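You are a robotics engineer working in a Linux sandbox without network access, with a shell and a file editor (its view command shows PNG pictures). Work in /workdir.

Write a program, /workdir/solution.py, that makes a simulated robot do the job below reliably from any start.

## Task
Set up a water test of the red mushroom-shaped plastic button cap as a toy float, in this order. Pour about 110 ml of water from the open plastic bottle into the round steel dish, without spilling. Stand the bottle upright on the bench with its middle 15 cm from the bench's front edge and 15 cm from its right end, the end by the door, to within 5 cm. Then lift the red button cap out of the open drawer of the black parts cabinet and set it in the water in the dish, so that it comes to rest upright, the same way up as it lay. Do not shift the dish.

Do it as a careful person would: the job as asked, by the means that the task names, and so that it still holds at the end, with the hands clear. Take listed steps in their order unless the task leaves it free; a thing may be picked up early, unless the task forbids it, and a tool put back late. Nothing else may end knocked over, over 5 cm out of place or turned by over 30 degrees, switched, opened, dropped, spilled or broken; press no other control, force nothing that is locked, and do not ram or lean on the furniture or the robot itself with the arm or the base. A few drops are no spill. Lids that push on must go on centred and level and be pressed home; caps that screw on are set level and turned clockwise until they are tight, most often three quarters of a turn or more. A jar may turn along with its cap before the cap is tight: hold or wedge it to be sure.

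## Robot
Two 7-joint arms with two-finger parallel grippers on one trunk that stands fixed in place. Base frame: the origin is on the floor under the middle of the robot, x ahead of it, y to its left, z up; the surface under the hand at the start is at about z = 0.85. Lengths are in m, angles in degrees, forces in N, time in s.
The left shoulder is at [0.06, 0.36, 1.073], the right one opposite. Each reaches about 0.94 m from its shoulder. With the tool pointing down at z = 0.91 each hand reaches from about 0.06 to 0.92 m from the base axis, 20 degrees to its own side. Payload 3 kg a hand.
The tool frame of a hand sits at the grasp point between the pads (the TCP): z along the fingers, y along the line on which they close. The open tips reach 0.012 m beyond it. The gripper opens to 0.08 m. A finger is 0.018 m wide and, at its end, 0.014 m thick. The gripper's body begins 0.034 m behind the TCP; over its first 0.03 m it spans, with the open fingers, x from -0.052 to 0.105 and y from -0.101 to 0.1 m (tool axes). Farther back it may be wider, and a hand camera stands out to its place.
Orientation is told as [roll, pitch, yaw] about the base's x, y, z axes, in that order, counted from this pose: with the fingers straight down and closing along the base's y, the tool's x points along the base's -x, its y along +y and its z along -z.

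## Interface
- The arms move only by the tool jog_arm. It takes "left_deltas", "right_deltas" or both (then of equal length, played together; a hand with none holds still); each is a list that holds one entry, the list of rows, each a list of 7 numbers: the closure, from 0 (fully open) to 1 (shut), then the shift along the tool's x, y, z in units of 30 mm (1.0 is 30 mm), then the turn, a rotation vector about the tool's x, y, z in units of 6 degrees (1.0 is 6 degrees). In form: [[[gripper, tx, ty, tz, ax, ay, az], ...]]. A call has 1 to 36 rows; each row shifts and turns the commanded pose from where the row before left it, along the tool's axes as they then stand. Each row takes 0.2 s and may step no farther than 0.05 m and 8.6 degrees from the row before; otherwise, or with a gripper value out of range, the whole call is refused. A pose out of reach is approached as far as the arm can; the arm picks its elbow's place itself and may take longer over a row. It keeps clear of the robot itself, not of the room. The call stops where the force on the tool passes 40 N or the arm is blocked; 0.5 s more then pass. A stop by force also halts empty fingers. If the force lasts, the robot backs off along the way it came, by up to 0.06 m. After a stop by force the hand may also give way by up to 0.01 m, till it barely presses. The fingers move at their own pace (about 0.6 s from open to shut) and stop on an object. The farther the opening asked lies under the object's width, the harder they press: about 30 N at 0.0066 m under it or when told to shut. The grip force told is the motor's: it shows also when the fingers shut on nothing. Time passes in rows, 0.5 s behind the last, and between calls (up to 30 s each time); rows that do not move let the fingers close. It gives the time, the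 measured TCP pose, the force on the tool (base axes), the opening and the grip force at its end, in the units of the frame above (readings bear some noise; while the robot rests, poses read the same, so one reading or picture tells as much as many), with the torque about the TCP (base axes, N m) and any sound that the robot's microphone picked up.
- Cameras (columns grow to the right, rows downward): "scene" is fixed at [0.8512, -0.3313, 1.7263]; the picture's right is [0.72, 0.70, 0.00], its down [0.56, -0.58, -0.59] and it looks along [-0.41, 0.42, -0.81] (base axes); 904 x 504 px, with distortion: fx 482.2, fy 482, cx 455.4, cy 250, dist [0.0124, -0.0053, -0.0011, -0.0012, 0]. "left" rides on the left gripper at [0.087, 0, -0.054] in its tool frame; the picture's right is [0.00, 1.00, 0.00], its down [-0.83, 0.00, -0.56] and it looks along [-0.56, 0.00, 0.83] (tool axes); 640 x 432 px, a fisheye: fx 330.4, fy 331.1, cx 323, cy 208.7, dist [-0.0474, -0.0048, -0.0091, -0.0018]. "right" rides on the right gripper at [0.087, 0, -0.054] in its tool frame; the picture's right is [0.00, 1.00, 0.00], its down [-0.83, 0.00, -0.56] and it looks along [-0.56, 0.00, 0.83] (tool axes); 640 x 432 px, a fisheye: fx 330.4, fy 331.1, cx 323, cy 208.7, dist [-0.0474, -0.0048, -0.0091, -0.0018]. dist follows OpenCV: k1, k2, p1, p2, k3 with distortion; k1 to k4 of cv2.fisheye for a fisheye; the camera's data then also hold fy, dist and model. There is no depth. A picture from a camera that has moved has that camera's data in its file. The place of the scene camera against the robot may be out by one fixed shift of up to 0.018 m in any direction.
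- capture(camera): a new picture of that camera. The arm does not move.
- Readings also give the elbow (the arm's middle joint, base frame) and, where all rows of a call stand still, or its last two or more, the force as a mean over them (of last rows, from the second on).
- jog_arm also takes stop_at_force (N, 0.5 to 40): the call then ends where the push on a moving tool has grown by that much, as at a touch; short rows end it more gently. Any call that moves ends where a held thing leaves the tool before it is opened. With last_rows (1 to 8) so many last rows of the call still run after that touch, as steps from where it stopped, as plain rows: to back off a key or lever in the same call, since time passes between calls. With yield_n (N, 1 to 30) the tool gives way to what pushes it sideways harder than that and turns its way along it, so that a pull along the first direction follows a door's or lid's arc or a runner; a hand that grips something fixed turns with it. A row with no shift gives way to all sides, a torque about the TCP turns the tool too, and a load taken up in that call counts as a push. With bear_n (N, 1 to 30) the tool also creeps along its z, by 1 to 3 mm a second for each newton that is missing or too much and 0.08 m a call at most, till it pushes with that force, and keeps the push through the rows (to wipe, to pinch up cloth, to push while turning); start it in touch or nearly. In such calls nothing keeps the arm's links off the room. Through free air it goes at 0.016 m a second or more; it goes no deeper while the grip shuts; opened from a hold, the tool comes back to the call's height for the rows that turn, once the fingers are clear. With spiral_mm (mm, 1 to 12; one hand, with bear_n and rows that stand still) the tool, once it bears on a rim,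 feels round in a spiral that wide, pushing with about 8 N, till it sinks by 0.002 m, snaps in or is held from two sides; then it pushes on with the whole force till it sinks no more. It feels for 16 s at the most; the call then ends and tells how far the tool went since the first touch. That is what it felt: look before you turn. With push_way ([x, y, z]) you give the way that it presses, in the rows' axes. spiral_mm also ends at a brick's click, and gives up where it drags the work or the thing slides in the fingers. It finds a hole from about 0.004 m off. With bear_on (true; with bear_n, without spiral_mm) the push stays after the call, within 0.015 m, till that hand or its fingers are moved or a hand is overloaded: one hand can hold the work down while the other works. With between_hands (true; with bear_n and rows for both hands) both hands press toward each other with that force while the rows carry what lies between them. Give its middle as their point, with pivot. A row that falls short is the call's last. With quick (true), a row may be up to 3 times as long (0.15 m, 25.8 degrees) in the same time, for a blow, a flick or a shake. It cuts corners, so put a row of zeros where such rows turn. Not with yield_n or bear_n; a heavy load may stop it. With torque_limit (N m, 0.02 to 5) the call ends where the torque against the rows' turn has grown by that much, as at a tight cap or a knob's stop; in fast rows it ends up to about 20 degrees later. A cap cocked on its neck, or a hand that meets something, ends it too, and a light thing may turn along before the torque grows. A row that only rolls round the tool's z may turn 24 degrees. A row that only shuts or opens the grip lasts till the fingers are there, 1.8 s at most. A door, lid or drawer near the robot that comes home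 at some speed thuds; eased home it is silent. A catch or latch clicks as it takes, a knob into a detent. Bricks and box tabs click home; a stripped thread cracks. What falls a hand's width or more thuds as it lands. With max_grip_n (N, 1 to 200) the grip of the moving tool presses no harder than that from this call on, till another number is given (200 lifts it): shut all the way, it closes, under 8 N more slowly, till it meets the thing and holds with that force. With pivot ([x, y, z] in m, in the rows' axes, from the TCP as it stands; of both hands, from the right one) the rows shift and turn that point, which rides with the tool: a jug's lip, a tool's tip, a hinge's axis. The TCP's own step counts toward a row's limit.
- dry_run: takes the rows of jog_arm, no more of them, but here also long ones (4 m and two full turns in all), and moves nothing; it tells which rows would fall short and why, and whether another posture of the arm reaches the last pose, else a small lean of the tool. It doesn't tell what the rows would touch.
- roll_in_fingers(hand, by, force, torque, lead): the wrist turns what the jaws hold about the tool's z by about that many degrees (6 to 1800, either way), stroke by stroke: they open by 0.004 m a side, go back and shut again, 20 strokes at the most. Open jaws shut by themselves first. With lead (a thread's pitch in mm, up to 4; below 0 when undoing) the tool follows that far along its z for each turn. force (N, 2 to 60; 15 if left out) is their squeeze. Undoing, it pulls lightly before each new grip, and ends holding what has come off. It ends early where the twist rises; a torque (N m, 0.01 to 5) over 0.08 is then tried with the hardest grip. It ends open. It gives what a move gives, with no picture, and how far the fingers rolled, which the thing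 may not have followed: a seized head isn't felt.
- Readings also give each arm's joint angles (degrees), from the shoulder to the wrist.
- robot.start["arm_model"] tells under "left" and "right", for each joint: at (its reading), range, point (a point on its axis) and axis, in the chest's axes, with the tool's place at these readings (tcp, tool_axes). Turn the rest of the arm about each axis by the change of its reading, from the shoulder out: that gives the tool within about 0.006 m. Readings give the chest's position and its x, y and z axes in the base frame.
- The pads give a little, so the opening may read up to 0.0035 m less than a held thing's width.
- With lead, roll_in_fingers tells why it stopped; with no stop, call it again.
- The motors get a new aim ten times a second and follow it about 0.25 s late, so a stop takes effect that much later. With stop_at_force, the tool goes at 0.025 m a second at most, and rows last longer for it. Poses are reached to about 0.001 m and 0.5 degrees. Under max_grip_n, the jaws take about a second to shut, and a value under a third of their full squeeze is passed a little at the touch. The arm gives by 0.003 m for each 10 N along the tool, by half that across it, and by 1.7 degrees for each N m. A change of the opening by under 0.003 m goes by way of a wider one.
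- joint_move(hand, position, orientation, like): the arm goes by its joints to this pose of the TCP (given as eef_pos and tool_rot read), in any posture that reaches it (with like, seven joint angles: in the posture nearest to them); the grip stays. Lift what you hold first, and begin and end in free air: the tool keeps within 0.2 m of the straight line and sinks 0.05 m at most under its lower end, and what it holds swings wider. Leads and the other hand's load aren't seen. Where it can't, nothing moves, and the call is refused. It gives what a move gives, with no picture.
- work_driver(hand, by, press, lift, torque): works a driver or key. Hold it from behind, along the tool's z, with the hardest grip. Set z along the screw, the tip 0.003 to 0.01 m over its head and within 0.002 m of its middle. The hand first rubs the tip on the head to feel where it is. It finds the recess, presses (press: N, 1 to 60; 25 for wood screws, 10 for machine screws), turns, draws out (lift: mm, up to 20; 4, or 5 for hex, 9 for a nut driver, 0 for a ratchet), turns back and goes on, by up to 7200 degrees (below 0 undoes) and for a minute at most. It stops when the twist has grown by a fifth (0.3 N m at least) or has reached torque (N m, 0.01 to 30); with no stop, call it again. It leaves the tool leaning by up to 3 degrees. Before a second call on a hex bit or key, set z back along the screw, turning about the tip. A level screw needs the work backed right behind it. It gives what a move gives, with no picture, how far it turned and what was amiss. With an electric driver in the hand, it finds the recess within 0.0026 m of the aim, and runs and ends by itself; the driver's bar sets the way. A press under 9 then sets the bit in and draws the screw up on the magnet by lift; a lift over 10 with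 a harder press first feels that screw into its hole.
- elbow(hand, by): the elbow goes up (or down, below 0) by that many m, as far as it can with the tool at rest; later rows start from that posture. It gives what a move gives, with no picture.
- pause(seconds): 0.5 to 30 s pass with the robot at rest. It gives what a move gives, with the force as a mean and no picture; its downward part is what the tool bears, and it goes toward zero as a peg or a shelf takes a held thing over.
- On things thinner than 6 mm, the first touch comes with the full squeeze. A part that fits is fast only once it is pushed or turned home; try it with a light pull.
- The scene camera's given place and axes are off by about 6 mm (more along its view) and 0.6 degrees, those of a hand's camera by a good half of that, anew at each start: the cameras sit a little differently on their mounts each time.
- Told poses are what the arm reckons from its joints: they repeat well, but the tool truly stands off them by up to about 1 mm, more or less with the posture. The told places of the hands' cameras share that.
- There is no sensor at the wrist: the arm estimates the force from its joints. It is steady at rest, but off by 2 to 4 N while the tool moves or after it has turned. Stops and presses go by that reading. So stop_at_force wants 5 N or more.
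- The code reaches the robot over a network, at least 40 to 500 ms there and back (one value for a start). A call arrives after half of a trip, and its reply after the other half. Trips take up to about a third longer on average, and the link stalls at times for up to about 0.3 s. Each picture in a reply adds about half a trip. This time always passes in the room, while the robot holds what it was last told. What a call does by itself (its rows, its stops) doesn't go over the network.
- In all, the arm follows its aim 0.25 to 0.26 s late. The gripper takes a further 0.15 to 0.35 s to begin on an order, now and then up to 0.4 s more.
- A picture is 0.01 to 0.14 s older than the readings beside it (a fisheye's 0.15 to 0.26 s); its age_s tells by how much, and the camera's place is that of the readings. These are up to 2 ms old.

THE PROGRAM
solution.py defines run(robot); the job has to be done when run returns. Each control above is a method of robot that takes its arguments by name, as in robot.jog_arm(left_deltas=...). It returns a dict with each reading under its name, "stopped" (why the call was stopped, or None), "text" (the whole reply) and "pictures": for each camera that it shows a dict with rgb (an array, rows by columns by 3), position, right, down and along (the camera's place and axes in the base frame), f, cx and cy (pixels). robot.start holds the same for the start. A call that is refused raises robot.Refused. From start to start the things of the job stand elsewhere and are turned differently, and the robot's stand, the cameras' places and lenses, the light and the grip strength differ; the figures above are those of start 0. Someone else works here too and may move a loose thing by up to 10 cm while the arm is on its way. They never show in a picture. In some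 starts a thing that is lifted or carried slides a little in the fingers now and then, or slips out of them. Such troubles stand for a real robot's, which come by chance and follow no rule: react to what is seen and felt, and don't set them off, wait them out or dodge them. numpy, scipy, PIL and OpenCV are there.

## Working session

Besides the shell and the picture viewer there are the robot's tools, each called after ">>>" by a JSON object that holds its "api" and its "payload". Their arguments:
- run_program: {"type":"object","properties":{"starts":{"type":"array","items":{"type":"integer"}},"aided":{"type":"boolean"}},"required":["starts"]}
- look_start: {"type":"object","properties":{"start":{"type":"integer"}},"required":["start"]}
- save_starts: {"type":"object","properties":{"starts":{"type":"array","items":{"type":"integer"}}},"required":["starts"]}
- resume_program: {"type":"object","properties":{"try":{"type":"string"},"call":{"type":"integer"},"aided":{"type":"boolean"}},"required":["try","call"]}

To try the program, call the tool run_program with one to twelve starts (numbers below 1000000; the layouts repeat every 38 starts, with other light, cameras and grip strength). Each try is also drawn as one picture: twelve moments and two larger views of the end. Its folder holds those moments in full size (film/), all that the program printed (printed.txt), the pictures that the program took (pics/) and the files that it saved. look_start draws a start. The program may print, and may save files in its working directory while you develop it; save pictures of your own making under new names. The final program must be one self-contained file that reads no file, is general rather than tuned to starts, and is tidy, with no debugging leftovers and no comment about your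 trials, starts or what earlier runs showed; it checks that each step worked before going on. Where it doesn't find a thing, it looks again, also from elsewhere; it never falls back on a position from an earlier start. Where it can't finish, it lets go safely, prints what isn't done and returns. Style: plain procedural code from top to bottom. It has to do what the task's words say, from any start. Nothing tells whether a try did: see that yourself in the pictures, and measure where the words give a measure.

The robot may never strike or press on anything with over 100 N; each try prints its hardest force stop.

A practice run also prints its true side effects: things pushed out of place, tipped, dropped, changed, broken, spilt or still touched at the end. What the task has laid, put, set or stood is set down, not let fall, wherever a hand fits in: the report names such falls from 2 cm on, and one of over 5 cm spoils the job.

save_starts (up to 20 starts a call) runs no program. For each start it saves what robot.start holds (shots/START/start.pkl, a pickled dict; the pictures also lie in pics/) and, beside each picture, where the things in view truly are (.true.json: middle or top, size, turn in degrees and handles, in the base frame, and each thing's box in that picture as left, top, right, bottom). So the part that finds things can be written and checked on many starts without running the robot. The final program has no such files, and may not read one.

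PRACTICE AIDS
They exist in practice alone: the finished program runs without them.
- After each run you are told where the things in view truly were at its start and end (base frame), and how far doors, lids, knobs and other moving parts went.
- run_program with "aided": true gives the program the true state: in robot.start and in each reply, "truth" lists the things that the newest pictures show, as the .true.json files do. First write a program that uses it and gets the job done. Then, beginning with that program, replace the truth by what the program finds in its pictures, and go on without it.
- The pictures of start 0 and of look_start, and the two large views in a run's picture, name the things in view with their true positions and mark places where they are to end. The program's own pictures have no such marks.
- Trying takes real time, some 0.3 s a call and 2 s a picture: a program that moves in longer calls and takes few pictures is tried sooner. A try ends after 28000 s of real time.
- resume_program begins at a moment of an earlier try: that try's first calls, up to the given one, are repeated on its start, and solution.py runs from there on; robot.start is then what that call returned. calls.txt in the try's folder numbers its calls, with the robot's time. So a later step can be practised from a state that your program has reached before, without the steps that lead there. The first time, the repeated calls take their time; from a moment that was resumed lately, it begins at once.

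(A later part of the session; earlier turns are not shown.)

View /workdir/m035.png

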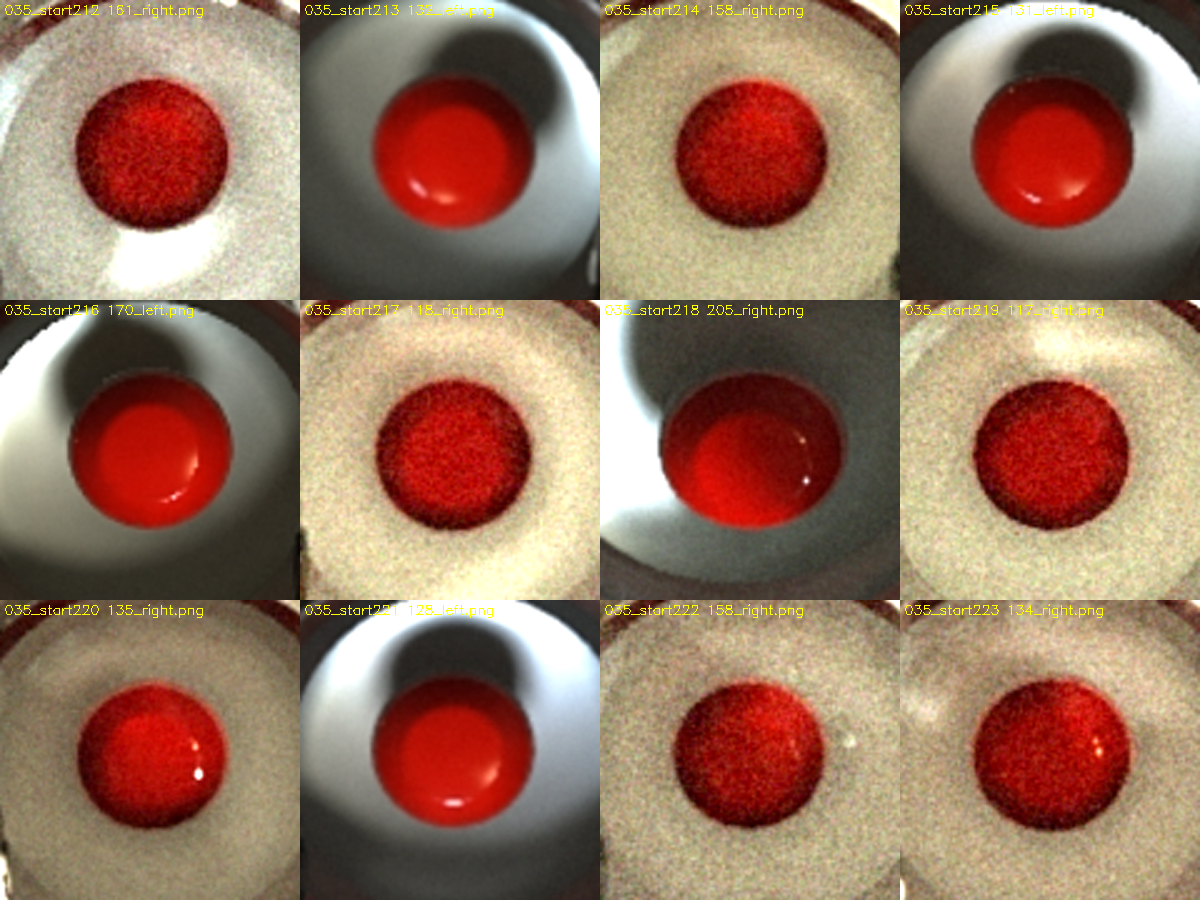

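View /workdir/runs/035_start213/film.png

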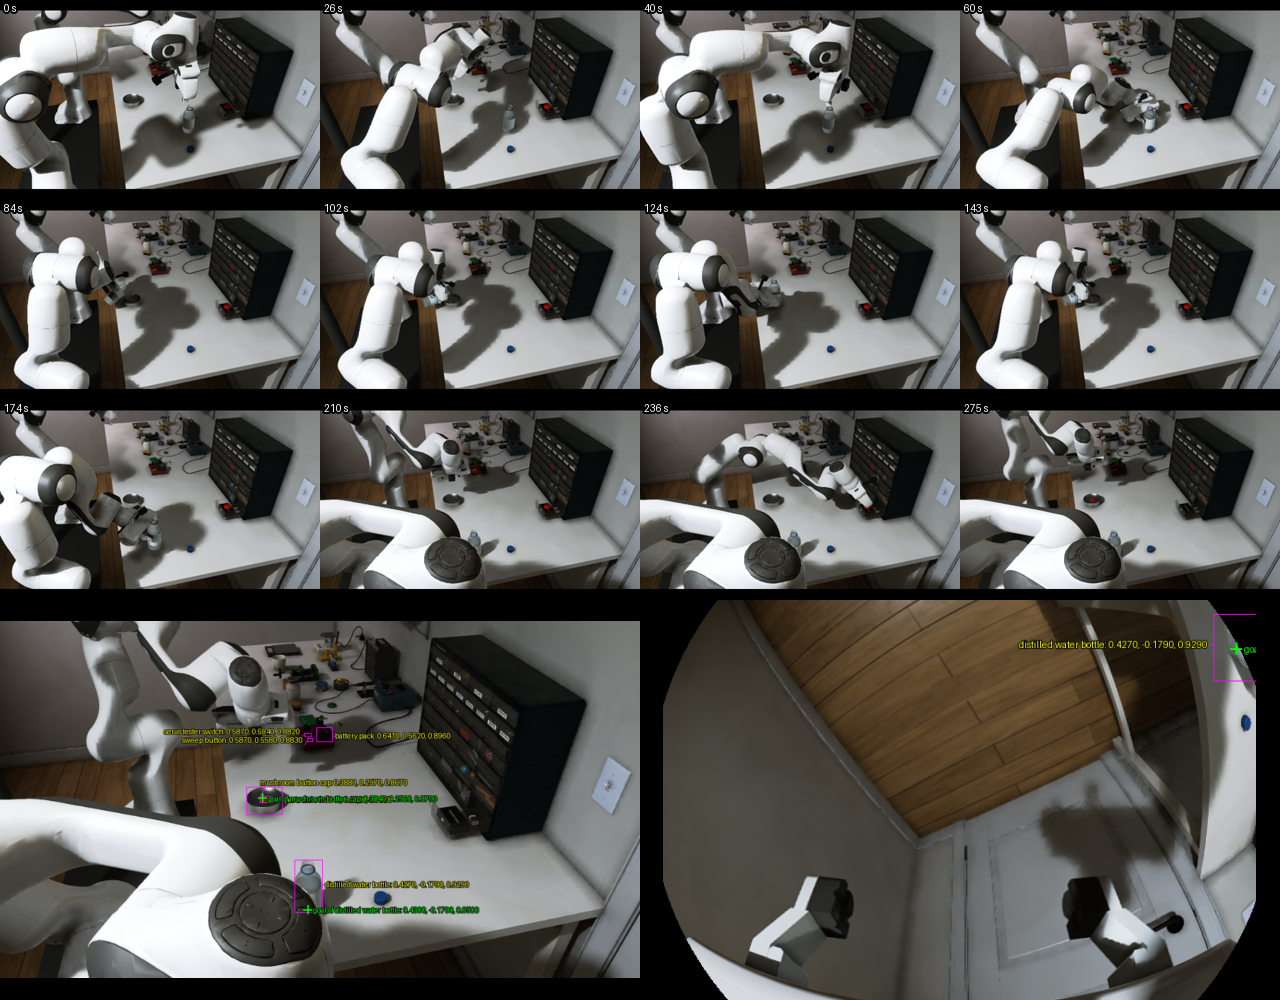

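```bash
cd /workdir && ls src dev && sed -n 1,420p solution.py
```

```text
dev:
V.py
aided.py
cam.py
e1.py
e2.py
e3.py
ed.py
fake.py
kin.py
level.py
lib0.py
mont.py
mont2.py
plan_test.py
sets.py
why.py

src:
a_head.py
b_geom.py
c_motion.py
d_vision.py
dev.py
e_find.py
f_bottle.py
g_cap.py
h_run.py
"""Pour water into the dish, stand the bottle by the bench's corner, float the button cap.

A pose is [x, y, z, heading, dip]: the TCP, the compass direction in which the fingers
lean and their angle under the level (degrees), with the camera on top. Headings are not
wrapped, so they also tell which way round the wrist is wound.
"""
import cv2
import numpy as np
from scipy import ndimage
from scipy.optimize import least_squares
from scipy.spatial.transform import Rotation

UP = np.array([0.0, 0.0, 1.0])
LEVEL = np.eye(3)
HANDS = ("left", "right")
SIDE = {"left": 1.0, "right": -1.0}
OTHER = {"left": "right", "right": "left"}

# The job.
POUR_ML = 110.0
GOAL_FROM_EDGES = 0.15
BENCH_Z = 0.85
SAFE_Z = BENCH_Z + 0.25
CARRY_Z = BENCH_Z + 0.07
ATTEMPTS = 12

# Shapes of the things (m).
BOTTLE_RADIUS = 0.029
BOTTLE_HEIGHT = 0.158
MOUTH_RADIUS = 0.013
RING_RADIUS = 0.016
RING_HEIGHT = 0.141
WATERLINE_RADIUS = 0.0278
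BOTTLE_ML_PER_M = 2510.0
DISH_RADIUS = 0.0516
DISH_HEIGHT = 0.0347
DISH_FLOOR = 0.0035
DISH_ML_PER_M = 6500.0
LID_HEIGHT = 0.016
CAP_RADIUS = 0.019
CAP_RIM_HEIGHT = 0.011
FLOATING_RIM_HEIGHT = 0.0185
DRAWER_HEIGHT = 0.06

# Corners of the cabinet, of its open drawer and of the equipment beside it, from the cap in that drawer.
FURNITURE = {"cabinet": np.array([[0.06, -0.075, -0.06], [0.3, 0.43, 0.34]]),
             "drawer": np.array([[-0.058, -0.06, -0.06], [0.07, 0.06, 0.008]]),
             "equipment": np.array([[-0.36, 0.49, -0.06], [0.3, 1.5, 0.02]])}

# What stays in the bottle (ml) when it is held at a tilt (degrees).
KEPT_ML = (30.0, 70.0, 96.0, 128.0, 200.0, 250.0)
KEPT_AT_TILT = (98.7, 92.8, 89.7, 86.5, 79.0, 73.7)

# The circle by which each thing is known (the bottle's blue ring, the rims of the dish and the cap):
# the shade in which it shows, the share of it that must show, its size, and its height over the bench.
CIRCLES = {
    "bottle": dict(shade="blue", share=0.5, radius=RING_RADIUS, rounding=0.0012,
                   height=RING_HEIGHT, height_doubt=0.001, size_weight=0.3),
    "dish": dict(shade="grey", share=0.5, radius=DISH_RADIUS, rounding=0.0,
                 height=DISH_HEIGHT, height_doubt=0.0005, size_weight=1.0),
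    "cap": dict(shade="red", share=0.7, radius=CAP_RADIUS, rounding=0.003,
                height=DRAWER_HEIGHT, height_doubt=0.002, size_weight=0.1),
}

# The hand's camera, and how far it may sit off its told place (m, radians).
CAMERA_PLACE = np.array([0.087, 0.0, -0.054])
CAMERA_SIGHT = np.array([-0.56, 0.0, 0.828])
FIELD_OF_VIEW = np.radians(60)
MOUNT_DOUBT = np.array([0.003, 0.003, 0.006, 0.007, 0.007, 0.007])

# Balls (x, y, z, radius) that cover the hand, and one finger from its pad outward, in tool axes.
HAND_BALLS = np.array(
    [[0, y, -0.055, 0.023] for y in (-0.08, -0.04, 0, 0.04, 0.08)]
    + [[0, y, -0.085, 0.028] for y in (-0.075, -0.035, 0.035, 0.075)]
    + [[0, y, -0.125, 0.028] for y in (-0.062, 0.062)]
    + [[-0.036, 0, -0.074, 0.02], [-0.036, 0, -0.094, 0.02], [0.087, 0, -0.054, 0.02], [0.06, 0, -0.08, 0.015],
       [0, 0, -0.14, 0.045], [0, 0, -0.19, 0.047], [0, 0, -0.235, 0.05]])
FINGER_BALLS = np.array([[0, 0.008, 0.003, 0.012], [0, 0.02, -0.02, 0.016]])
FULL_OPENING = 0.08
WRIST_TO_TCP = 0.207
WRIST_REACH = 0.75

# Balls (back from the wrist, aside, radius) that cover the forearm.
FOREARM_BALLS = [(0.0, 0.0, 0.056), (0.0, 0.08, 0.054), (0.07, 0.08, 0.05), (0.14, 0.05, 0.055),
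                 (0.2, 0.01, 0.062), (0.26, 0.0, 0.06), (0.32, 0.0, 0.065), (0.384, 0.0, 0.065)]

# How the bottle is held: height of the grasp, dip of the fingers, its axis beyond the TCP,
# its foot over the bench, and a tilt at which nothing runs out yet.
GRASP_HEIGHT = 0.08
GRASP_DIP = 10.0
GRASP_DEPTH = 0.003
BOTTLE_LIFT = 0.07
DRY_TILT = 58.0

# How the cap is taken: an opening that fits the drawer, and the TCP's height over the bench for each dip.
CAP_OPENING = 0.047
BENCH_GRASPS = {90.0: 0.015, 70.0: 0.017, 50.0: 0.0175}

# How an upturned cap is rolled over: the dips at which it is gripped and let go, and the TCP's height.
ROLL_DIPS = (112.0, 36.0)
ROLL_HEIGHT = 0.0165


class Setback(Exception):
    """A step of the job did not work."""


# ---------------------------------------------------------------- geometry

def unit(v):
    return v / np.linalg.norm(v, axis=-1, keepdims=True)


def compass(heading):
    a = np.radians(heading)
    return np.stack([np.cos(a), np.sin(a), np.zeros_like(a)], -1)


def pitched(angle):
    return Rotation.from_euler("y", angle, degrees=True).as_matrix()


def tool_axes(pose):
    """Rotation matrices (columns x, y, z) of one pose or of an array of poses."""
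    ahead = compass(pose[..., 3])
    dip = np.radians(pose[..., 4])[..., None]
    x = np.sin(dip) * ahead + np.cos(dip) * UP
    z = np.cos(dip) * ahead - np.sin(dip) * UP
    return np.stack([x, np.cross(z, x), z], -1)


def pose_with(tool_point, place, heading, dip):
    """The pose that brings a point given in tool axes to a place."""
    pose = np.array([*place, heading, dip], float)
    pose[:3] -= tool_axes(pose) @ tool_point
    return pose


def view_pose(target, distance, heading, dip):
    return pose_with(CAMERA_PLACE + distance * CAMERA_SIGHT, target, heading, dip)


def shifted(pose, shift):
    return pose + np.r_[shift, 0.0, 0.0]


def raised(pose, z):
    return shifted(pose, max(0.0, z - pose[2]) * UP)


def apart(a, b):
    """The distance of two places as seen from above."""
    return np.linalg.norm(a[:2] - b[:2])


def on_bench(place):
    return np.r_[place[:2], BENCH_Z]


# ---------------------------------------------------------------- planning

def arm_model(start, hand):
    told = start["arm_model"][hand]
    chest, axes = np.array(start["chest position"]), np.array(start["chest axes"])
    return dict(at=np.array(told["at"]), range=np.array(told["range"]),
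                point=np.array(told["point"]) @ axes + chest,
                axis=unit(np.array(told["axis"]) @ axes),
                tcp=np.array(told["tcp"]) @ axes + chest,
                tool=Rotation.from_matrix((np.array(told["tool_axes"]) @ axes).T).as_matrix())


def forward(arm, joints):
    """TCP, tool axes, joint points and joint axes for each row of joint angles."""
    turn = np.tile(np.eye(3), (len(joints), 1, 1))
    shift = np.zeros((len(joints), 3))
    points, axes = [], []
    for i, (point, axis) in enumerate(zip(arm["point"], arm["axis"])):
        points.append(turn @ point + shift)
        axes.append(turn @ axis)
        change = np.outer(joints[:, i] - arm["at"][i], axis)
        turn = turn @ Rotation.from_rotvec(change, degrees=True).as_matrix()
        shift = points[-1] - turn @ point
    return turn @ arm["tcp"] + shift, turn @ arm["tool"], np.stack(points, 1), np.stack(axes, 1)


def step_joints(arm, joints, poses):
    """The nearest joint angles that reach the poses, the distance left, and how far from singular they are."""
    wanted = tool_axes(poses)
    for _ in range(4):
        tcp, tool, points, axes = forward(arm, joints)
        twist = Rotation.from_matrix(wanted @ tool.transpose(0, 2, 1)).as_rotvec()
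        error = np.hstack([poses[:, :3] - tcp, 0.3 * twist])
        rates = np.concatenate([np.cross(axes, tcp[:, None] - points), 0.3 * axes], 2)
        square = rates.transpose(0, 2, 1) @ rates + 5e-5 * np.eye(6)
        change = np.degrees(rates @ np.linalg.solve(square, error[..., None]))[..., 0]
        joints = np.clip(joints + np.clip(change, -15, 15), *arm["range"].T)
    return joints, np.linalg.norm(error, axis=1), np.linalg.svd(rates, compute_uv=False)[:, -1]


def arm_balls(arm, joints, tool_balls):
    """Centres and radii of balls that cover the tool, then the wrist, the forearm and the elbow."""
    tcp, tool, points, axes = forward(arm, joints)
    elbow, wrist = points[:, 3], points[:, 4]
    forearm = axes[:, 4] * np.sign(axes[0, 4] @ (wrist - elbow)[0])
    links = [((wrist + points[:, 6]) / 2, 0.05)]
    links += [(wrist - back * forearm + aside * axes[:, 5], radius) for back, aside, radius in FOREARM_BALLS]
    links += [(elbow + aside * axes[:, 3], 0.068) for aside in (-0.055, 0.055)]
    on_tool = tcp[:, None] + tool_balls[:, :3] @ tool.transpose(0, 2, 1)
    return (np.concatenate([on_tool, np.stack([centre for centre, _ in links], 1)], 1),
            np.r_[tool_balls[:, 3], [radius for _, radius in links]])


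def gap_to_post(points, top, radius):
    beside = np.linalg.norm(points[..., :2] - top[:2], axis=-1) - radius
    return np.hypot(np.maximum(beside, 0), np.maximum(points[..., 2] - top[2], 0))


def gap_to_box(points, low, high):
    return np.linalg.norm(np.maximum(np.maximum(low - points, points - high), 0), axis=-1)


def clearance(job, hand, joints, load, ignore):
    """Least distance of the arm and its load from the room, for each row of joints."""
    finger = FINGER_BALLS + [0, job["reply"][hand + "_opening"] / 2, 0, 0]
    tool_balls = np.vstack([load, finger, finger * [1, -1, 1, 1], HAND_BALLS])
    centres, radii = arm_balls(job["arm"][hand], joints, tool_balls)
    other = job["arm"][OTHER[hand]]
    others, other_radii = arm_balls(other, joint_angles(job, OTHER[hand])[None], HAND_BALLS)
    gap = (np.linalg.norm(centres[:, :, None] - others[0], axis=-1) - other_radii).min(2) - 0.03
    gap = np.minimum(gap, gap_to_post(centres, other["point"][0] + 0.1 * UP, 0.15))
    if "bottle" in job["at"] and "bottle" not in ignore and job["held"] != "bottle":
        mouth = job["at"]["bottle"]["centre"] + (BOTTLE_HEIGHT - RING_HEIGHT) * UP
        gap = np.minimum(gap, gap_to_post(centres, mouth, BOTTLE_RADIUS))
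    tool, body = slice(len(tool_balls)), slice(len(tool_balls) - len(HAND_BALLS), None)
    shoulder = job["arm"][hand]["point"][0]
    gap[:, tool] = np.minimum(gap[:, tool], gap_to_post(centres[:, tool], shoulder + 0.2 * UP, 0.13))
    gap[:, body] = np.minimum(gap[:, body], centres[:, body, 2] - BENCH_Z - LID_HEIGHT * ("lid" not in ignore))
    if "dish" in job["at"] and "dish" not in ignore:
        gap = np.minimum(gap, gap_to_post(centres, job["at"]["dish"]["centre"], DISH_RADIUS))
    for name, corners in FURNITURE.items():
        if job["drawer"] is not None and name not in ignore:
            gap = np.minimum(gap, gap_to_box(centres, *(job["drawer"] + corners)))
    return (gap - radii).min(1)


def rate_paths(job, hand, paths, load, ignore):
    """How safely the arm can follow each path: over 0 it can, at 1 it has room to spare.

    ignore maps a thing's name to the legs, counted from the end, on which the hand may come close to it.
    """
    arm, paths = job["arm"][hand], np.array(paths)
    joints = np.tile(joint_angles(job, hand), (len(paths), 1))
    here = np.tile(job["pose"][hand], (len(paths), 1))
    worst = np.ones(paths.shape[:2])
    for leg in range(paths.shape[1]):
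        way = paths[:, leg] - here
        near = [name for name, legs in ignore.items() if leg - paths.shape[1] in legs]
        steps = int(max(np.abs(way[:, :3]).max() / 0.025, np.abs(way[:, 3:]).max() / 6)) + 1
        for share in np.arange(1, steps + 1) / steps:
            joints, miss, freedom = step_joints(arm, joints, here + share * way)
            slack = np.minimum(joints - arm["range"][:, 0], arm["range"][:, 1] - joints).min(1)
            room = clearance(job, hand, joints, np.reshape(load, (-1, 4)), near)
            worst[:, leg] = np.min([worst[:, leg], (slack - 2) / 15, 1.2 - miss / 0.002,
                                    (140 - np.abs(joints[:, 2])) / 80, freedom / 0.07, room / 0.025], axis=0)
        here = paths[:, leg]
    return worst.min(1), worst.mean(1)


def best_path(job, hand, paths, load=(), ignore=None, costs=0.0, enough=0.7):
    """The detour, if one is needed, that leads to the safest of the paths, and that path.

    Paths are less welcome that begin like one that led to a setback.
    """
    here, side, firsts = job["pose"][hand], SIDE[hand], np.array(paths)[:, 0]
    costs = costs + np.abs(firsts[:, 3] - here[3]) / 2000
    for aim in job["failed_aims"]:
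        costs += 0.5 * np.exp(-(((firsts - aim) / [0.08, 0.08, 0.08, 30.0, 30.0]) ** 2).sum(1))
    best, choice = -np.inf, None
    for hub, lowest in ((None, 0.0), (0.12, 0.0), (0.36, 0.0), (0.2, SAFE_Z)):
        detours = [[] for _ in paths]
        for detour, path in zip(detours, paths if hub else []):
            z = max(here[2], path[0][2], lowest)
            detour += [np.array([0.45, side * hub, z, side * np.clip(side * end[3], 20, 220),
                                 end[4] if job["held"] else 75.0]) for end in (here, path[0])]
            if lowest:
                detour[:] = [raised(here, z), *detour, raised(path[0], z)]
        routes = [detour + list(path) for detour, path in zip(detours, paths)]
        worst, mean = rate_paths(job, hand, routes, load, ignore or {})
        merit = worst + 0.3 * mean - costs - 0.05 * len(detours[0])
        k = np.argmax(np.where(worst > 0.1, merit, -np.inf))
        if worst[k] > 0.1 and merit[k] > best:
            best, choice = merit[k], (detours[k], list(paths[k]))
            if worst[k] >= enough:
                break
    if choice is None:
        job["unfit"] = hand
        raise Setback(f"the {hand} arm has no safe way to go")
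    return choice


def headings(hand):
    """The headings that the wrist of a hand can be wound to."""
    return SIDE[hand] * np.arange(-120.0, 291.0, 10.0)


def joint_angles(job, hand):
    return np.array(job["reply"][hand + "_joint angles"], float)


# ---------------------------------------------------------------- moving

def measured(job, hand):
    """The TCP and the tool's axes as the arm reads them."""
    turn = Rotation.from_euler("xyz", job["reply"][hand + "_tool_rot"], degrees=True)
    return np.array(job["reply"][hand + "_eef_pos"]), turn.as_matrix() @ np.diag([-1.0, 1.0, -1.0])


def measured_pose(job, hand, near_heading):
    tcp, axes = measured(job, hand)
    heading = np.degrees(np.arctan2(axes[0, 1], -axes[1, 1]))
    heading += 360 * np.round((near_heading - heading) / 360)
    return np.r_[tcp, heading, np.degrees(np.arctan2(-axes[2, 2], axes[2, 0]))]


def jog(job, hand, poses, **options):
    """One call that takes the hand through the poses, a row each; gives why it stopped, if it did."""
    tcp, axes = measured(job, hand)
    rows = []
    for pose in poses:
        turn = Rotation.from_matrix(axes.T @ tool_axes(pose)).as_rotvec(degrees=True)
        turn *= 8.5 / max(np.linalg.norm(turn), 8.5)
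        rows.append([job["closure"][hand], *((pose[:3] - tcp) @ axes / 0.03).tolist(), *(turn / 6).tolist()])
        tcp, axes = pose[:3], axes @ Rotation.from_rotvec(turn, degrees=True).as_matrix()
    job["reply"] = job["robot"].jog_arm(**{hand + "_deltas": [rows]}, **options)
    tcp, axes = measured(job, hand)
    misses = [np.linalg.norm(p[:3] - tcp) + 0.1 * np.linalg.norm(tool_axes(p) - axes) for p in poses]
    job["pose"][hand] = measured_pose(job, hand, poses[int(np.argmin(misses))][3])
    stopped = job["reply"]["stopped"] or ("the arm fell short" if misses[-1] > 0.012 else "")
    if job["held"] and ("left the tool" in stopped or job["reply"][job["hand"] + "_opening"] < job["width"] - 0.012):
        lost, job["held"] = job["held"], None
        expect(job, lost, np.r_[tcp[:2], resting_z(job, lost, tcp)])
        raise Setback(f"the {lost} slipped out of the fingers")
    return stopped or None


def eased(start, end, rows):
    share = np.arange(1, rows + 1) / rows
    return list(start + np.multiply.outer(share * share * (3 - 2 * share), end - start))


def try_move(job, hand, path, pace=1.0, **options):
    """Go from pose to pose, easing in and out; gives why it stopped, if it did."""
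    calls, here = [[]], job["pose"][hand]
    for pose in path:
        way = pose - here
        rows = 1.5 * max(np.linalg.norm(way[:3]) / 0.045, np.linalg.norm(way[3:]) / 8.0) / pace
        parts = int(rows // 34) + 1
        for part in range(parts):
            poses = eased(here + way * part / parts, here + way * (part + 1) / parts, int(rows / parts) + 2)
            if len(calls[-1]) + len(poses) > 36:
                calls.append([])
            calls[-1] += poses
        here = pose
    for poses in calls:
        stopped = poses and jog(job, hand, poses, **options)
        if stopped:
            return stopped
    return None


def move(job, hand, path, pace=1.0, **options):
    stopped = try_move(job, hand, path, pace, **options)
    if stopped:
        raise Setback(f"the {hand} arm was stopped ({stopped})")


def set_opening(job, hand, opening, rows=3, **options):
    """Open or shut the fingers in place; gives the opening that they came to."""
    job["closure"][hand] = float(np.clip(1 - opening / FULL_OPENING, 0, 1))
    jog(job, hand, [job["pose"][hand]] * rows, **options)
    return job["reply"][hand + "_opening"]


def go(job, hand, paths, pace=1.0, **planning):
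    """Go to the first pose of the safest of the paths; gives that path."""
    detour, path = best_path(job, hand, paths, **planning)
    job["aim"] = path[0]
    move(job, hand, detour + path[:1], pace)
    return path


def feel_to(job, hand, pose, slack):
    """Go slowly to a pose, stopping at a touch; tells whether the hand came within slack of it."""
    for force in (6, 9):
        try_move(job, hand, [pose], 0.3, stop_at_force=force)
        if np.linalg.norm(job["pose"][hand][:3] - pose[:3]) < slack:
            return True
    return False


def grip(job, hand, thing, width, force):
    opening = set_opening(job, hand, 0.0, rows=8, max_grip_n=force)
    if abs(opening - width) > 0.006:
        raise Setback(f"the fingers missed the {thing}")
    job.update(held=thing, width=opening)


def release(job, hand, opening):
    job["held"] = None
    set_opening(job, hand, opening, rows=5)


def high_above(job, hand, pose):
    """The pose raised into free air, and drawn toward the shoulder as far as the arm's reach demands."""
    pose = raised(pose, SAFE_Z)
    wrist = pose[:3] - WRIST_TO_TCP * tool_axes(pose)[:, 2] - job["arm"][hand]["point"][0]
    return shifted(pose, min(0.0, WRIST_REACH - np.linalg.norm(wrist)) * unit(wrist * [1, 1, 0]))


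def go_home(job, hand, heading):
```

```bash
cd /workdir && sed -n 420,830p solution.py
```

```text
def go_home(job, hand, heading):
    """Bring the empty hand high before its shoulder, and there put the arm into its easiest posture."""
    here, side = high_above(job, hand, job["pose"][hand]), SIDE[hand]
    home = [0.58, 0.2 * side, SAFE_Z + 0.08]
    move(job, hand, [here, np.r_[home, side * np.clip(side * here[3], 30, 220), 90.0]])
    job["reply"] = job["robot"].joint_move(hand=hand, position=home, orientation=[0.0, 0.0, heading % 360 - 180],
                                           like=[17.0, 0.0, 0.0, 103.0, 0.0, 77.0, side * heading - 163])
    job["pose"][hand] = measured_pose(job, hand, heading)


def use_hand(job, hand):
    """Put the other arm out of the way."""
    other, side = OTHER[hand], -SIDE[hand]
    if job["hand"] == other:
        go_home(job, other, 180 * side)
        move(job, other, [np.array([0.3, 0.7 * side, SAFE_Z + 0.1, 210 * side, 90.0])])
    job["hand"] = hand


# ---------------------------------------------------------------- pictures

def make_view(picture, hand, mount):
    """A picture's camera, and its shades of colour on a scale of logarithms."""
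    red, green, blue = cv2.split(np.log(cv2.GaussianBlur(np.asarray(picture["rgb"], np.float32), (0, 0), 0.8) + 10))
    grey = (red + green + blue) / 3
    return dict(hand=hand, mount=mount, place=np.array(picture["position"], float),
                axes=np.array([picture[way] for way in ("right", "down", "along")], float),
                focal=np.array([picture["f"], picture["fy"]]), middle=np.array([picture["cx"], picture["cy"]]),
                lens=[*picture["dist"][3::-1], 1.0],
                grey=grey, pale=blue, blue=blue - red - 0.5 * grey, tint=blue + green - 2 * red,
                red=red - green - 0.7 * np.abs(cv2.GaussianBlur(green - blue, (0, 0), 1.5)))


def take_view(job, hand):
    reply = job["robot"].capture(camera=hand)
    return make_view(reply["pictures"][hand], hand, job["mount"][hand])


def project(view, points):
    """The pixels at which points show through the fisheye; far outside the picture where they do not."""
    axes = Rotation.from_rotvec(view["mount"][3:]).as_matrix().T @ view["axes"]
    local = (points - view["place"] - view["mount"][:3] @ view["axes"]) @ axes.T
    off_axis = np.hypot(local[..., :1], local[..., 1:2]) + 1e-9
    angle = np.arctan2(off_axis, local[..., 2:])
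    pixels = local[..., :2] * (angle * np.polyval(view["lens"], angle ** 2) / off_axis) * view["focal"]
    return np.where(angle < FIELD_OF_VIEW, pixels + view["middle"], -1000.0)


def sample(image, pixels):
    """The image at a table of pixels; NaN outside of it."""
    return cv2.remap(image, pixels.astype(np.float32), None, cv2.INTER_LINEAR, borderValue=np.nan)


def flatten(view, shade, origin, size, axes=LEVEL):
    """The picture laid on a plane, one cell for each millimetre from the origin on."""
    cells = np.moveaxis(np.indices(size), 0, -1)
    return sample(view[shade], project(view, origin + cells @ axes[:, :2].T / 1000))


def likeness(view, thing, origin, size, axes=LEVEL):
    """For each cell of a plane, the share of the thing's circle that shows around it."""
    radius = 1000 * CIRCLES[thing]["radius"]
    pad = int(radius) + 6
    flat = flatten(view, CIRCLES[thing]["shade"], origin - axes[:, :2].sum(1) * pad / 1000, np.add(size, 2 * pad), axes)
    flat = cv2.GaussianBlur(flat, (0, 0), 0.7)
    slope = np.nan_to_num(cv2.Sobel(flat, -1, 0, 1) + 1j * cv2.Sobel(flat, -1, 1, 0)) / 8
    grain = slope ** 2 / (np.abs(slope) ** 2 + 0.03 ** 2)

    def beside(image, angle, outward):
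        i, j = pad + np.rint((radius + outward) * np.array([np.cos(angle), np.sin(angle)])).astype(int)
        return image[i:i + size[0], j:j + size[1]]

    angles = np.radians(np.arange(0, 360, 10))
    total = np.zeros(size, np.float32)
    for a in angles:
        if thing == "bottle":
            shows = np.tanh((beside(flat, a, -1.5) - np.maximum(beside(flat, a, -6), beside(flat, a, 3))) / 0.1)
        elif thing == "cap":
            shows = np.tanh((beside(flat, a, -3) - np.maximum(beside(flat, a, 3), 0.15)) / 0.25)
        else:
            shows = (beside(grain, a, 0) * np.exp(-2j * a)).real
        total += np.nan_to_num(shows)
    return total / len(angles)


def search(view, thing, middle, span, axes=LEVEL):
    """The share of the thing's circle that shows, and its centre, at the best place within span of middle."""
    size = np.rint(2000 * np.array(span[:2])).astype(int) + 1
    finds = []
    for height in np.linspace(-span[2], span[2], 2 * min(int(np.ceil(span[2] / 0.0015)), 14) + 1):
        origin = middle + axes @ [-span[0], -span[1], height]
        shares = likeness(view, thing, origin, size, axes)
        broad = ndimage.gaussian_filter(shares, 1.0)
        i, j = np.unravel_index(np.argmax(broad), size)
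        finds.append((broad[i, j], shares[i, j], origin + axes @ [i, j, 0] / 1000))
    return max(finds, key=lambda find: find[0])[1:]


def misfit(outline, view, centre):
    """How far, in m, each point of a traced outline lies outside of the circle round centre."""
    pixels = outline["pixels"] - project(view, centre + outline["rim"])
    return (pixels * outline["outward"]).sum(1) * outline["pixel_size"]


def trace(view, thing, centre, axes, sway):
    """Fit the thing's circle to the edges near it; gives the outline, with its centre and its pitch.

    The circle may be pitched about the second of the axes by some sway degrees.
    """
    shape, guess, doubt = CIRCLES[thing], np.r_[centre, 0.0], np.array([0.01, 0.01, 0.01, sway])
    circle = (shape["radius"] - shape["rounding"]) * compass(np.arange(0.0, 360.0, 4.0))
    pixel_size = np.linalg.norm(centre + circle @ axes.T - view["place"], axis=1) / view["focal"][0]
    scatter = 0.5 * pixel_size + 0.0001

    def placed(outline, change):
        *place, pitch = guess + change * doubt
        return dict(outline, centre=np.array(place), pitch=pitch, rim=circle @ (axes @ pitched(pitch)).T)

    def errors(outline):
        return misfit(outline, view, outline["centre"]) / scatter

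    change = np.zeros(4)
    outline = placed(dict(view=view, pixel_size=pixel_size), change)
    for reach in 1 + np.array([0.003, 0.0015, 0.001]) / pixel_size.mean():
        pixels = project(view, outline["centre"] + outline["rim"])
        outward = unit((np.roll(pixels, -1, 0) - np.roll(pixels, 1, 0))[:, ::-1] * [-1, 1] + 1e-9)
        steps, step = np.linspace(-reach, reach, 81, retstep=True)
        across = steps + (shape["rounding"] / pixel_size)[:, None]
        profile = sample(view[shape["shade"]], pixels[:, None] + across[..., None] * outward[:, None])
        fall = -ndimage.gaussian_filter(profile, (0.6, 0.6 / step), (0, 1), mode=("wrap", "nearest")) / step
        fall = np.nan_to_num(np.abs(fall) if thing == "dish" else fall)
        best = fall.argmax(1)
        clear = (fall.max(1) > 0.008) & (best > 2) & (best < len(steps) - 3)
        outline.update(pixels=pixels + steps[best, None] * outward, outward=outward * clear[:, None])
        change = least_squares(lambda c: np.r_[errors(placed(outline, c)), c], change, loss="cauchy", x_scale=0.1).x
        outline = placed(outline, change)
    fits = clear & (np.abs(errors(outline)) < 2)
    return dict(outline, outward=outward * fits[:, None], share=fits.mean())


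def spot(view, thing, middle, span, axes=LEVEL, sway=0.0):
    """The outline of the thing within span of middle, or None if it does not show there."""
    share, centre = search(view, thing, middle, span, axes)
    outline = trace(view, thing, centre, axes, sway) if share > CIRCLES[thing]["share"] else None
    return outline if outline and outline["share"] > 0.45 else None


def in_drawer(job, centre):
    return job["drawer"] is None or apart(centre, job["drawer"]) < 0.05


def in_dish(job, centre):
    return apart(centre, job["at"]["dish"]["centre"]) < DISH_RADIUS - 0.012


def resting_z(job, thing, centre):
    """How high the circle of a thing lies that rests at a place."""
    if thing == "cap" and not in_drawer(job, centre):
        return BENCH_Z + (FLOATING_RIM_HEIGHT if in_dish(job, centre) else CAP_RIM_HEIGHT)
    return BENCH_Z + CIRCLES[thing]["height"]


def settle(job):
    """Fit how the hands' cameras sit on their mounts, and the places of the things, to all outlines."""
    def errors(values):
        mounts = dict(zip(HANDS, values[:12].reshape(2, 6)))
        parts = [mount / MOUNT_DOUBT for mount in mounts.values()]
        for place, centre in zip(job["places"], values[12:].reshape(-1, 3)):
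            shape = CIRCLES[place["thing"]]
            parts.append([(centre[2] - resting_z(job, place["thing"], place["centre"])) / shape["height_doubt"]])
            for outline in place["outlines"]:
                off = misfit(outline, dict(outline["view"], mount=mounts[outline["view"]["hand"]]), centre)
                swelling = off.mean() / outline["share"] * outline["outward"].any(1)
                parts.append((off - (1 - shape["size_weight"]) * swelling) / (0.001 + 2 * outline["pixel_size"]))
        return np.concatenate(parts)

    start = np.concatenate([job["mount"][hand] for hand in HANDS] + [place["centre"] for place in job["places"]])
    values = least_squares(errors, start, x_scale=0.001).x
    job["mount"] = dict(zip(HANDS, values[:12].reshape(2, 6)))
    for place, centre in zip(job["places"], values[12:].reshape(-1, 3)):
        place["centre"] = centre


def bench_edge(views, origin, size, axes):
    """How far along the first axis the last straight line lies at which the bench's plane turns paler."""
    flat = np.hstack([flatten(view, "pale", origin, size, axes) for view in views])
    step = np.tanh((flat[8:] - flat[:-8]) / 0.25)
    straight = ndimage.uniform_filter1d(np.nan_to_num(step), 60, axis=1)
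    strength = ndimage.maximum_filter1d(straight, 9, axis=0).sum(1) / (np.isfinite(step).sum(1) + 100)
    lines, count = ndimage.label(strength > 0.45)
    if not count:
        raise Setback("an edge of the bench was not found")
    return (np.flatnonzero(lines == count).mean() + 4) / 1000


def waterline(view, foot, axes, amounts):
    """How well a gleaming line with tinted water inside it shows in the held bottle for each amount (ml)."""
    ways = compass(np.arange(-112.0, 113.0, 2.0)) @ axes.T
    grey, tint = view["grey"], cv2.GaussianBlur(view["tint"], (0, 0), 1.5)
    shifts = 0.0004 * np.mgrid[-14:15, -5:6].reshape(2, -1).T

    def around(image, amount, outward):
        centres = foot + amount / BOTTLE_ML_PER_M * axes[:, 2] + shifts @ axes[:, :2].T
        pixels = project(view, centres[:, None] + (WATERLINE_RADIUS + outward) * ways)
        return cv2.blur(np.nan_to_num(sample(image, pixels)), (5, 1))

    scores = []
    for amount in amounts:
        line = around(grey, amount, 0.0)
        gleam = sum(np.tanh((line - around(grey, amount, outward)) / 0.02) for outward in (-0.0007, 0.0007))
        tinted = around(tint, amount, -0.001) - around(tint, amount, 0.002)
        behind_ring = tinted < -0.15
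        shows = np.where(behind_ring, 0.0, gleam + np.tanh(tinted / 0.05)).mean(1) / 3
        scores.append((shows - 0.03 * (np.linalg.norm(shifts, axis=1) / 0.002) ** 1.5).max())
    return np.array(scores)


def shoulder_slope(view, centre):
    """How steeply the top of the cap, seen from low beside it, falls off toward its rim."""
    ahead = unit((centre - view["place"]) * [1, 1, 0])
    axes = np.stack([np.cross(UP, ahead), -UP, ahead], 1)
    red = np.nan_to_num(flatten(view, "red", centre - axes @ [0.03, 0.016, 0.0], (61, 19), axes))
    heights = np.maximum.accumulate(np.clip(red / 0.6 - 0.2, 0, 1), axis=1).sum(1)
    if not 150 < heights.sum() < 650:
        raise Setback("the cap was not seen from its side")
    aside = np.arange(61) - np.average(np.arange(61), weights=heights)
    return (np.interp([-12.5, 12.5], aside, heights) - np.interp([-16.0, 16.0], aside, heights)).mean() / 3.5


# ---------------------------------------------------------------- finding

def survey(job):
    """Look over the whole bench with both hands, from other places each time."""
    change = np.array([0.06, 0.07, -0.03, 25.0, 0.0]) * np.sin(job["surveys"] * np.array([2.0, 4.0, 1.0, 5.0, 0.0]))
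    job["surveys"] += 1
    views = []
    for hand in HANDS:
        use_hand(job, hand)
        for pose in ([0.56, 0.2, BENCH_Z + 0.37, 180, 92], [0.48, 0.22, BENCH_Z + 0.43, 180, 62]):
            go(job, hand, [[(pose + change) * [1, SIDE[hand], 1, SIDE[hand], 1]]])
            views.append(take_view(job, hand))
    return views


def expect(job, thing, centre):
    job["at"][thing] = dict(thing=thing, centre=centre, outlines=[])


def guess_place(job, views, thing):
    """Expect the thing where the pictures of a survey agree on it best."""
    origin, size = job["corner"] + CIRCLES[thing]["height"] * UP, (700, 820)
    votes = sum(ndimage.maximum_filter(likeness(view, thing, origin, size), 15).clip(0) ** 3 for view in views)
    votes = ndimage.gaussian_filter(votes, 3)
    places = origin + np.moveaxis(np.indices(size), 0, -1) @ LEVEL[:2] / 1000
    for missed in job["missed"][thing]:
        votes[np.linalg.norm((places - missed)[..., :2], axis=-1) < 0.04] *= 0.5
    expect(job, thing, places[np.unravel_index(np.argmax(votes), size)])


def look(job, hand, thing, span=0.13, same=0.006):
    """Find the thing in a new picture, near its last place; gives how far off it was, or None."""
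    view, before = take_view(job, hand), job["at"][thing]["centre"]
    outlines = [spot(view, thing, before, (span, span, rise)) for rise in (0.0, 0.006)]
    if not any(outlines):
        return None
    outline = max(filter(None, outlines), key=lambda found: found["share"])
    off = np.linalg.norm(project(view, before) - project(view, outline["centre"])) * outline["pixel_size"].mean()
    if off > same or apart(before, outline["centre"]) > 0.03 or not job["at"][thing]["outlines"]:
        expect(job, thing, outline["centre"])
        job["places"].append(job["at"][thing])
    job["at"][thing]["outlines"].append(outline)
    settle(job)
    return apart(before, job["at"][thing]["centre"])


def find(job, hand, thing, distance, dip, seen_from=()):
    """Have a close look at the thing, from another side than the headings given; search if it is not there."""
    seen_from, turns = list(seen_from), headings(hand)
    for attempt in range(4):
        if attempt == 2:
            job["missed"][thing].append(job["at"][thing]["centre"])
            guess_place(job, survey(job), thing)
        use_hand(job, hand)
        costs = 0.5 * np.max([np.cos(np.radians(turns - turn)).clip(-0.5) for turn in seen_from] or [0], axis=0)
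        poses = [[view_pose(job["at"][thing]["centre"], distance, turn, dip)] for turn in turns]
        seen_from.append(go(job, hand, poses, costs=costs)[0][3])
        if look(job, hand, thing, same=0.018) is not None:
            return seen_from
    raise Setback(f"the {thing} was not found")


def ready_hand(job, hand):
    """Turn to this hand; the first time, look at the dish from three sides to learn how its camera sits."""
    use_hand(job, hand)
    if hand not in job["calibrated"]:
        seen_from = []
        for distance, dip in ((0.27, 56.0), (0.27, 56.0), (0.3, 30.0)):
            seen_from = find(job, hand, "dish", distance, dip, seen_from)
        job["calibrated"].add(hand)


def choose_hand(job, favoured):
    """Ready the favoured hand, or the other one if that has just failed to reach something."""
    hand = OTHER[favoured] if job["unfit"] == favoured else favoured
    ready_hand(job, hand)
    return hand


def find_things(job):
    views = survey(job)
    front = 0.05 + bench_edge(views, np.array([0.05, -0.2, BENCH_Z]), (500, 600), LEVEL)
    right = -0.7 + bench_edge(views, np.array([front + 0.02, -0.7, BENCH_Z]), (600, 400), LEVEL[:, [1, 0, 2]])
    job["corner"] = np.array([front, right, BENCH_Z])
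    for thing in CIRCLES:
        guess_place(job, views, thing)
    job["drawer"] = job["at"]["cap"]["centre"]


# ---------------------------------------------------------------- the bottle

def bottle_axes(upright):
    """The axes of the held bottle in those of the tool, from the dip at which it is upright."""
    return tool_axes(np.array([0.0, 0.0, 0.0, 0.0, upright])).T


def bottle_point(job, ahead, height):
    """A point of the held bottle in tool axes."""
    return job["ring"] + bottle_axes(job["upright"]) @ [ahead, 0.0, height - RING_HEIGHT]


def bottle_balls(job):
    return [[*bottle_point(job, 0.0, height), BOTTLE_RADIUS] for height in (0.025, 0.06, 0.1, 0.135)]


def standing_poses(job, place, heading):
    """The hand round the bottle that stands at a place, then drawn back from it, then high above."""
    around = pose_with(bottle_point(job, 0.0, 0.0), on_bench(place), heading, job["upright"])
    back = shifted(around, -0.055 * compass(heading))
    return [around, back, raised(back, SAFE_Z)]


def take_bottle(job):
    hand = choose_hand(job, "right")
    job["upright"] = GRASP_DIP
    job["ring"] = bottle_axes(GRASP_DIP)[:, 2] * (RING_HEIGHT - GRASP_HEIGHT) + [0.0, 0.0, GRASP_DEPTH]
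    go_home(job, hand, 130.0 * SIDE[hand])
    find(job, hand, "bottle", 0.2, 50.0)
    paths = [standing_poses(job, job["at"]["bottle"]["centre"], turn)[::-1] for turn in headings(hand)]
    costs = ((SIDE[hand] * headings(hand) - 90) / 300) ** 2
    heading = go(job, hand, paths, ignore={"bottle": [-2, -1]}, costs=costs)[0][3]
    for span, height in ((0.13, 0.04), (0.03, 0.0)):
        off = look(job, hand, "bottle", span)
        if off is None or off > 0.012:
            raise Setback("the bottle was not seen where it stood")
        around, back, _ = standing_poses(job, job["at"]["bottle"]["centre"], heading)
        move(job, hand, [shifted(back, height * UP)], 0.6)
    if not feel_to(job, hand, around, 0.003):
        raise Setback("the hand met something on its way round the bottle")
    grip(job, hand, "bottle", 2 * BOTTLE_RADIUS, 35)
    move(job, hand, [shifted(around, BOTTLE_LIFT * UP)], 0.3)


def see_held_bottle(job):
    """Note how the bottle now sits in the fingers; gives the picture, its foot and its axes."""
    view = take_view(job, job["hand"])
    tcp, tool = measured(job, job["hand"])
    ring = dict(share=0.0)
    for span, turned in ((0.012, 0.0), (0.035, 0.0), (0.035, 14.0), (0.035, 28.0), (0.035, -14.0)):
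        outline = spot(view, "bottle", tcp + tool @ job["ring"] - 0.5 * span * UP, (span, 0.008, span),
                       tool @ bottle_axes(job["upright"] + turned), sway=10.0)
        if outline and outline["share"] > ring["share"]:
            ring = dict(outline, turned=turned - outline["pitch"])
        if ring["share"] > 0.85:
            break
    if ring["share"] < 0.6:
        raise Setback("the bottle was not seen in the fingers")
    job["upright"] += ring["turned"]
    job["ring"], axes = (ring["centre"] - tcp) @ tool, tool @ bottle_axes(job["upright"])
    return view, ring["centre"] - RING_HEIGHT * axes[:, 2], axes


def bottle_tilt(job):
    return job["pose"][job["hand"]][4] - job["upright"]


def put_bottle(job, place):
    """Stand the held bottle at a place, and see that it stands there."""
    hand = job["hand"]
    paths = [standing_poses(job, place, turn) for turn in headings(hand)]
    lift = np.clip(apart(job["pose"][hand], place), 0.025, BOTTLE_LIFT)
    paths = [[shifted(path[0], lift * UP), *path] for path in paths]
    heading = go(job, hand, paths, 0.6, load=bottle_balls(job))[0][3]
    see_held_bottle(job)
    around = standing_poses(job, place, heading)[0]
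    move(job, hand, [shifted(around, 0.02 * UP)], 0.4)
    for force in (5, 7):
        try_move(job, hand, [shifted(around, -0.006 * UP)], 0.07, stop_at_force=force)
        if job["pose"][hand][2] < around[2] + 0.004:
            break
    expect(job, "bottle", on_bench(place) + RING_HEIGHT * UP)
    release(job, hand, FULL_OPENING)
    move(job, hand, standing_poses(job, place, heading)[1:], 0.5)
    off = look(job, hand, "bottle")
    if off is None or off > 0.02:
        raise Setback("the bottle does not stand where it was set down")


def check_grip(job):
    """See the held bottle; if it has slid far in the fingers, stand it down for a new grip."""
    sight = see_held_bottle(job)
    beyond_pads, _, ring_over_pads = job["ring"] @ bottle_axes(job["upright"])
```

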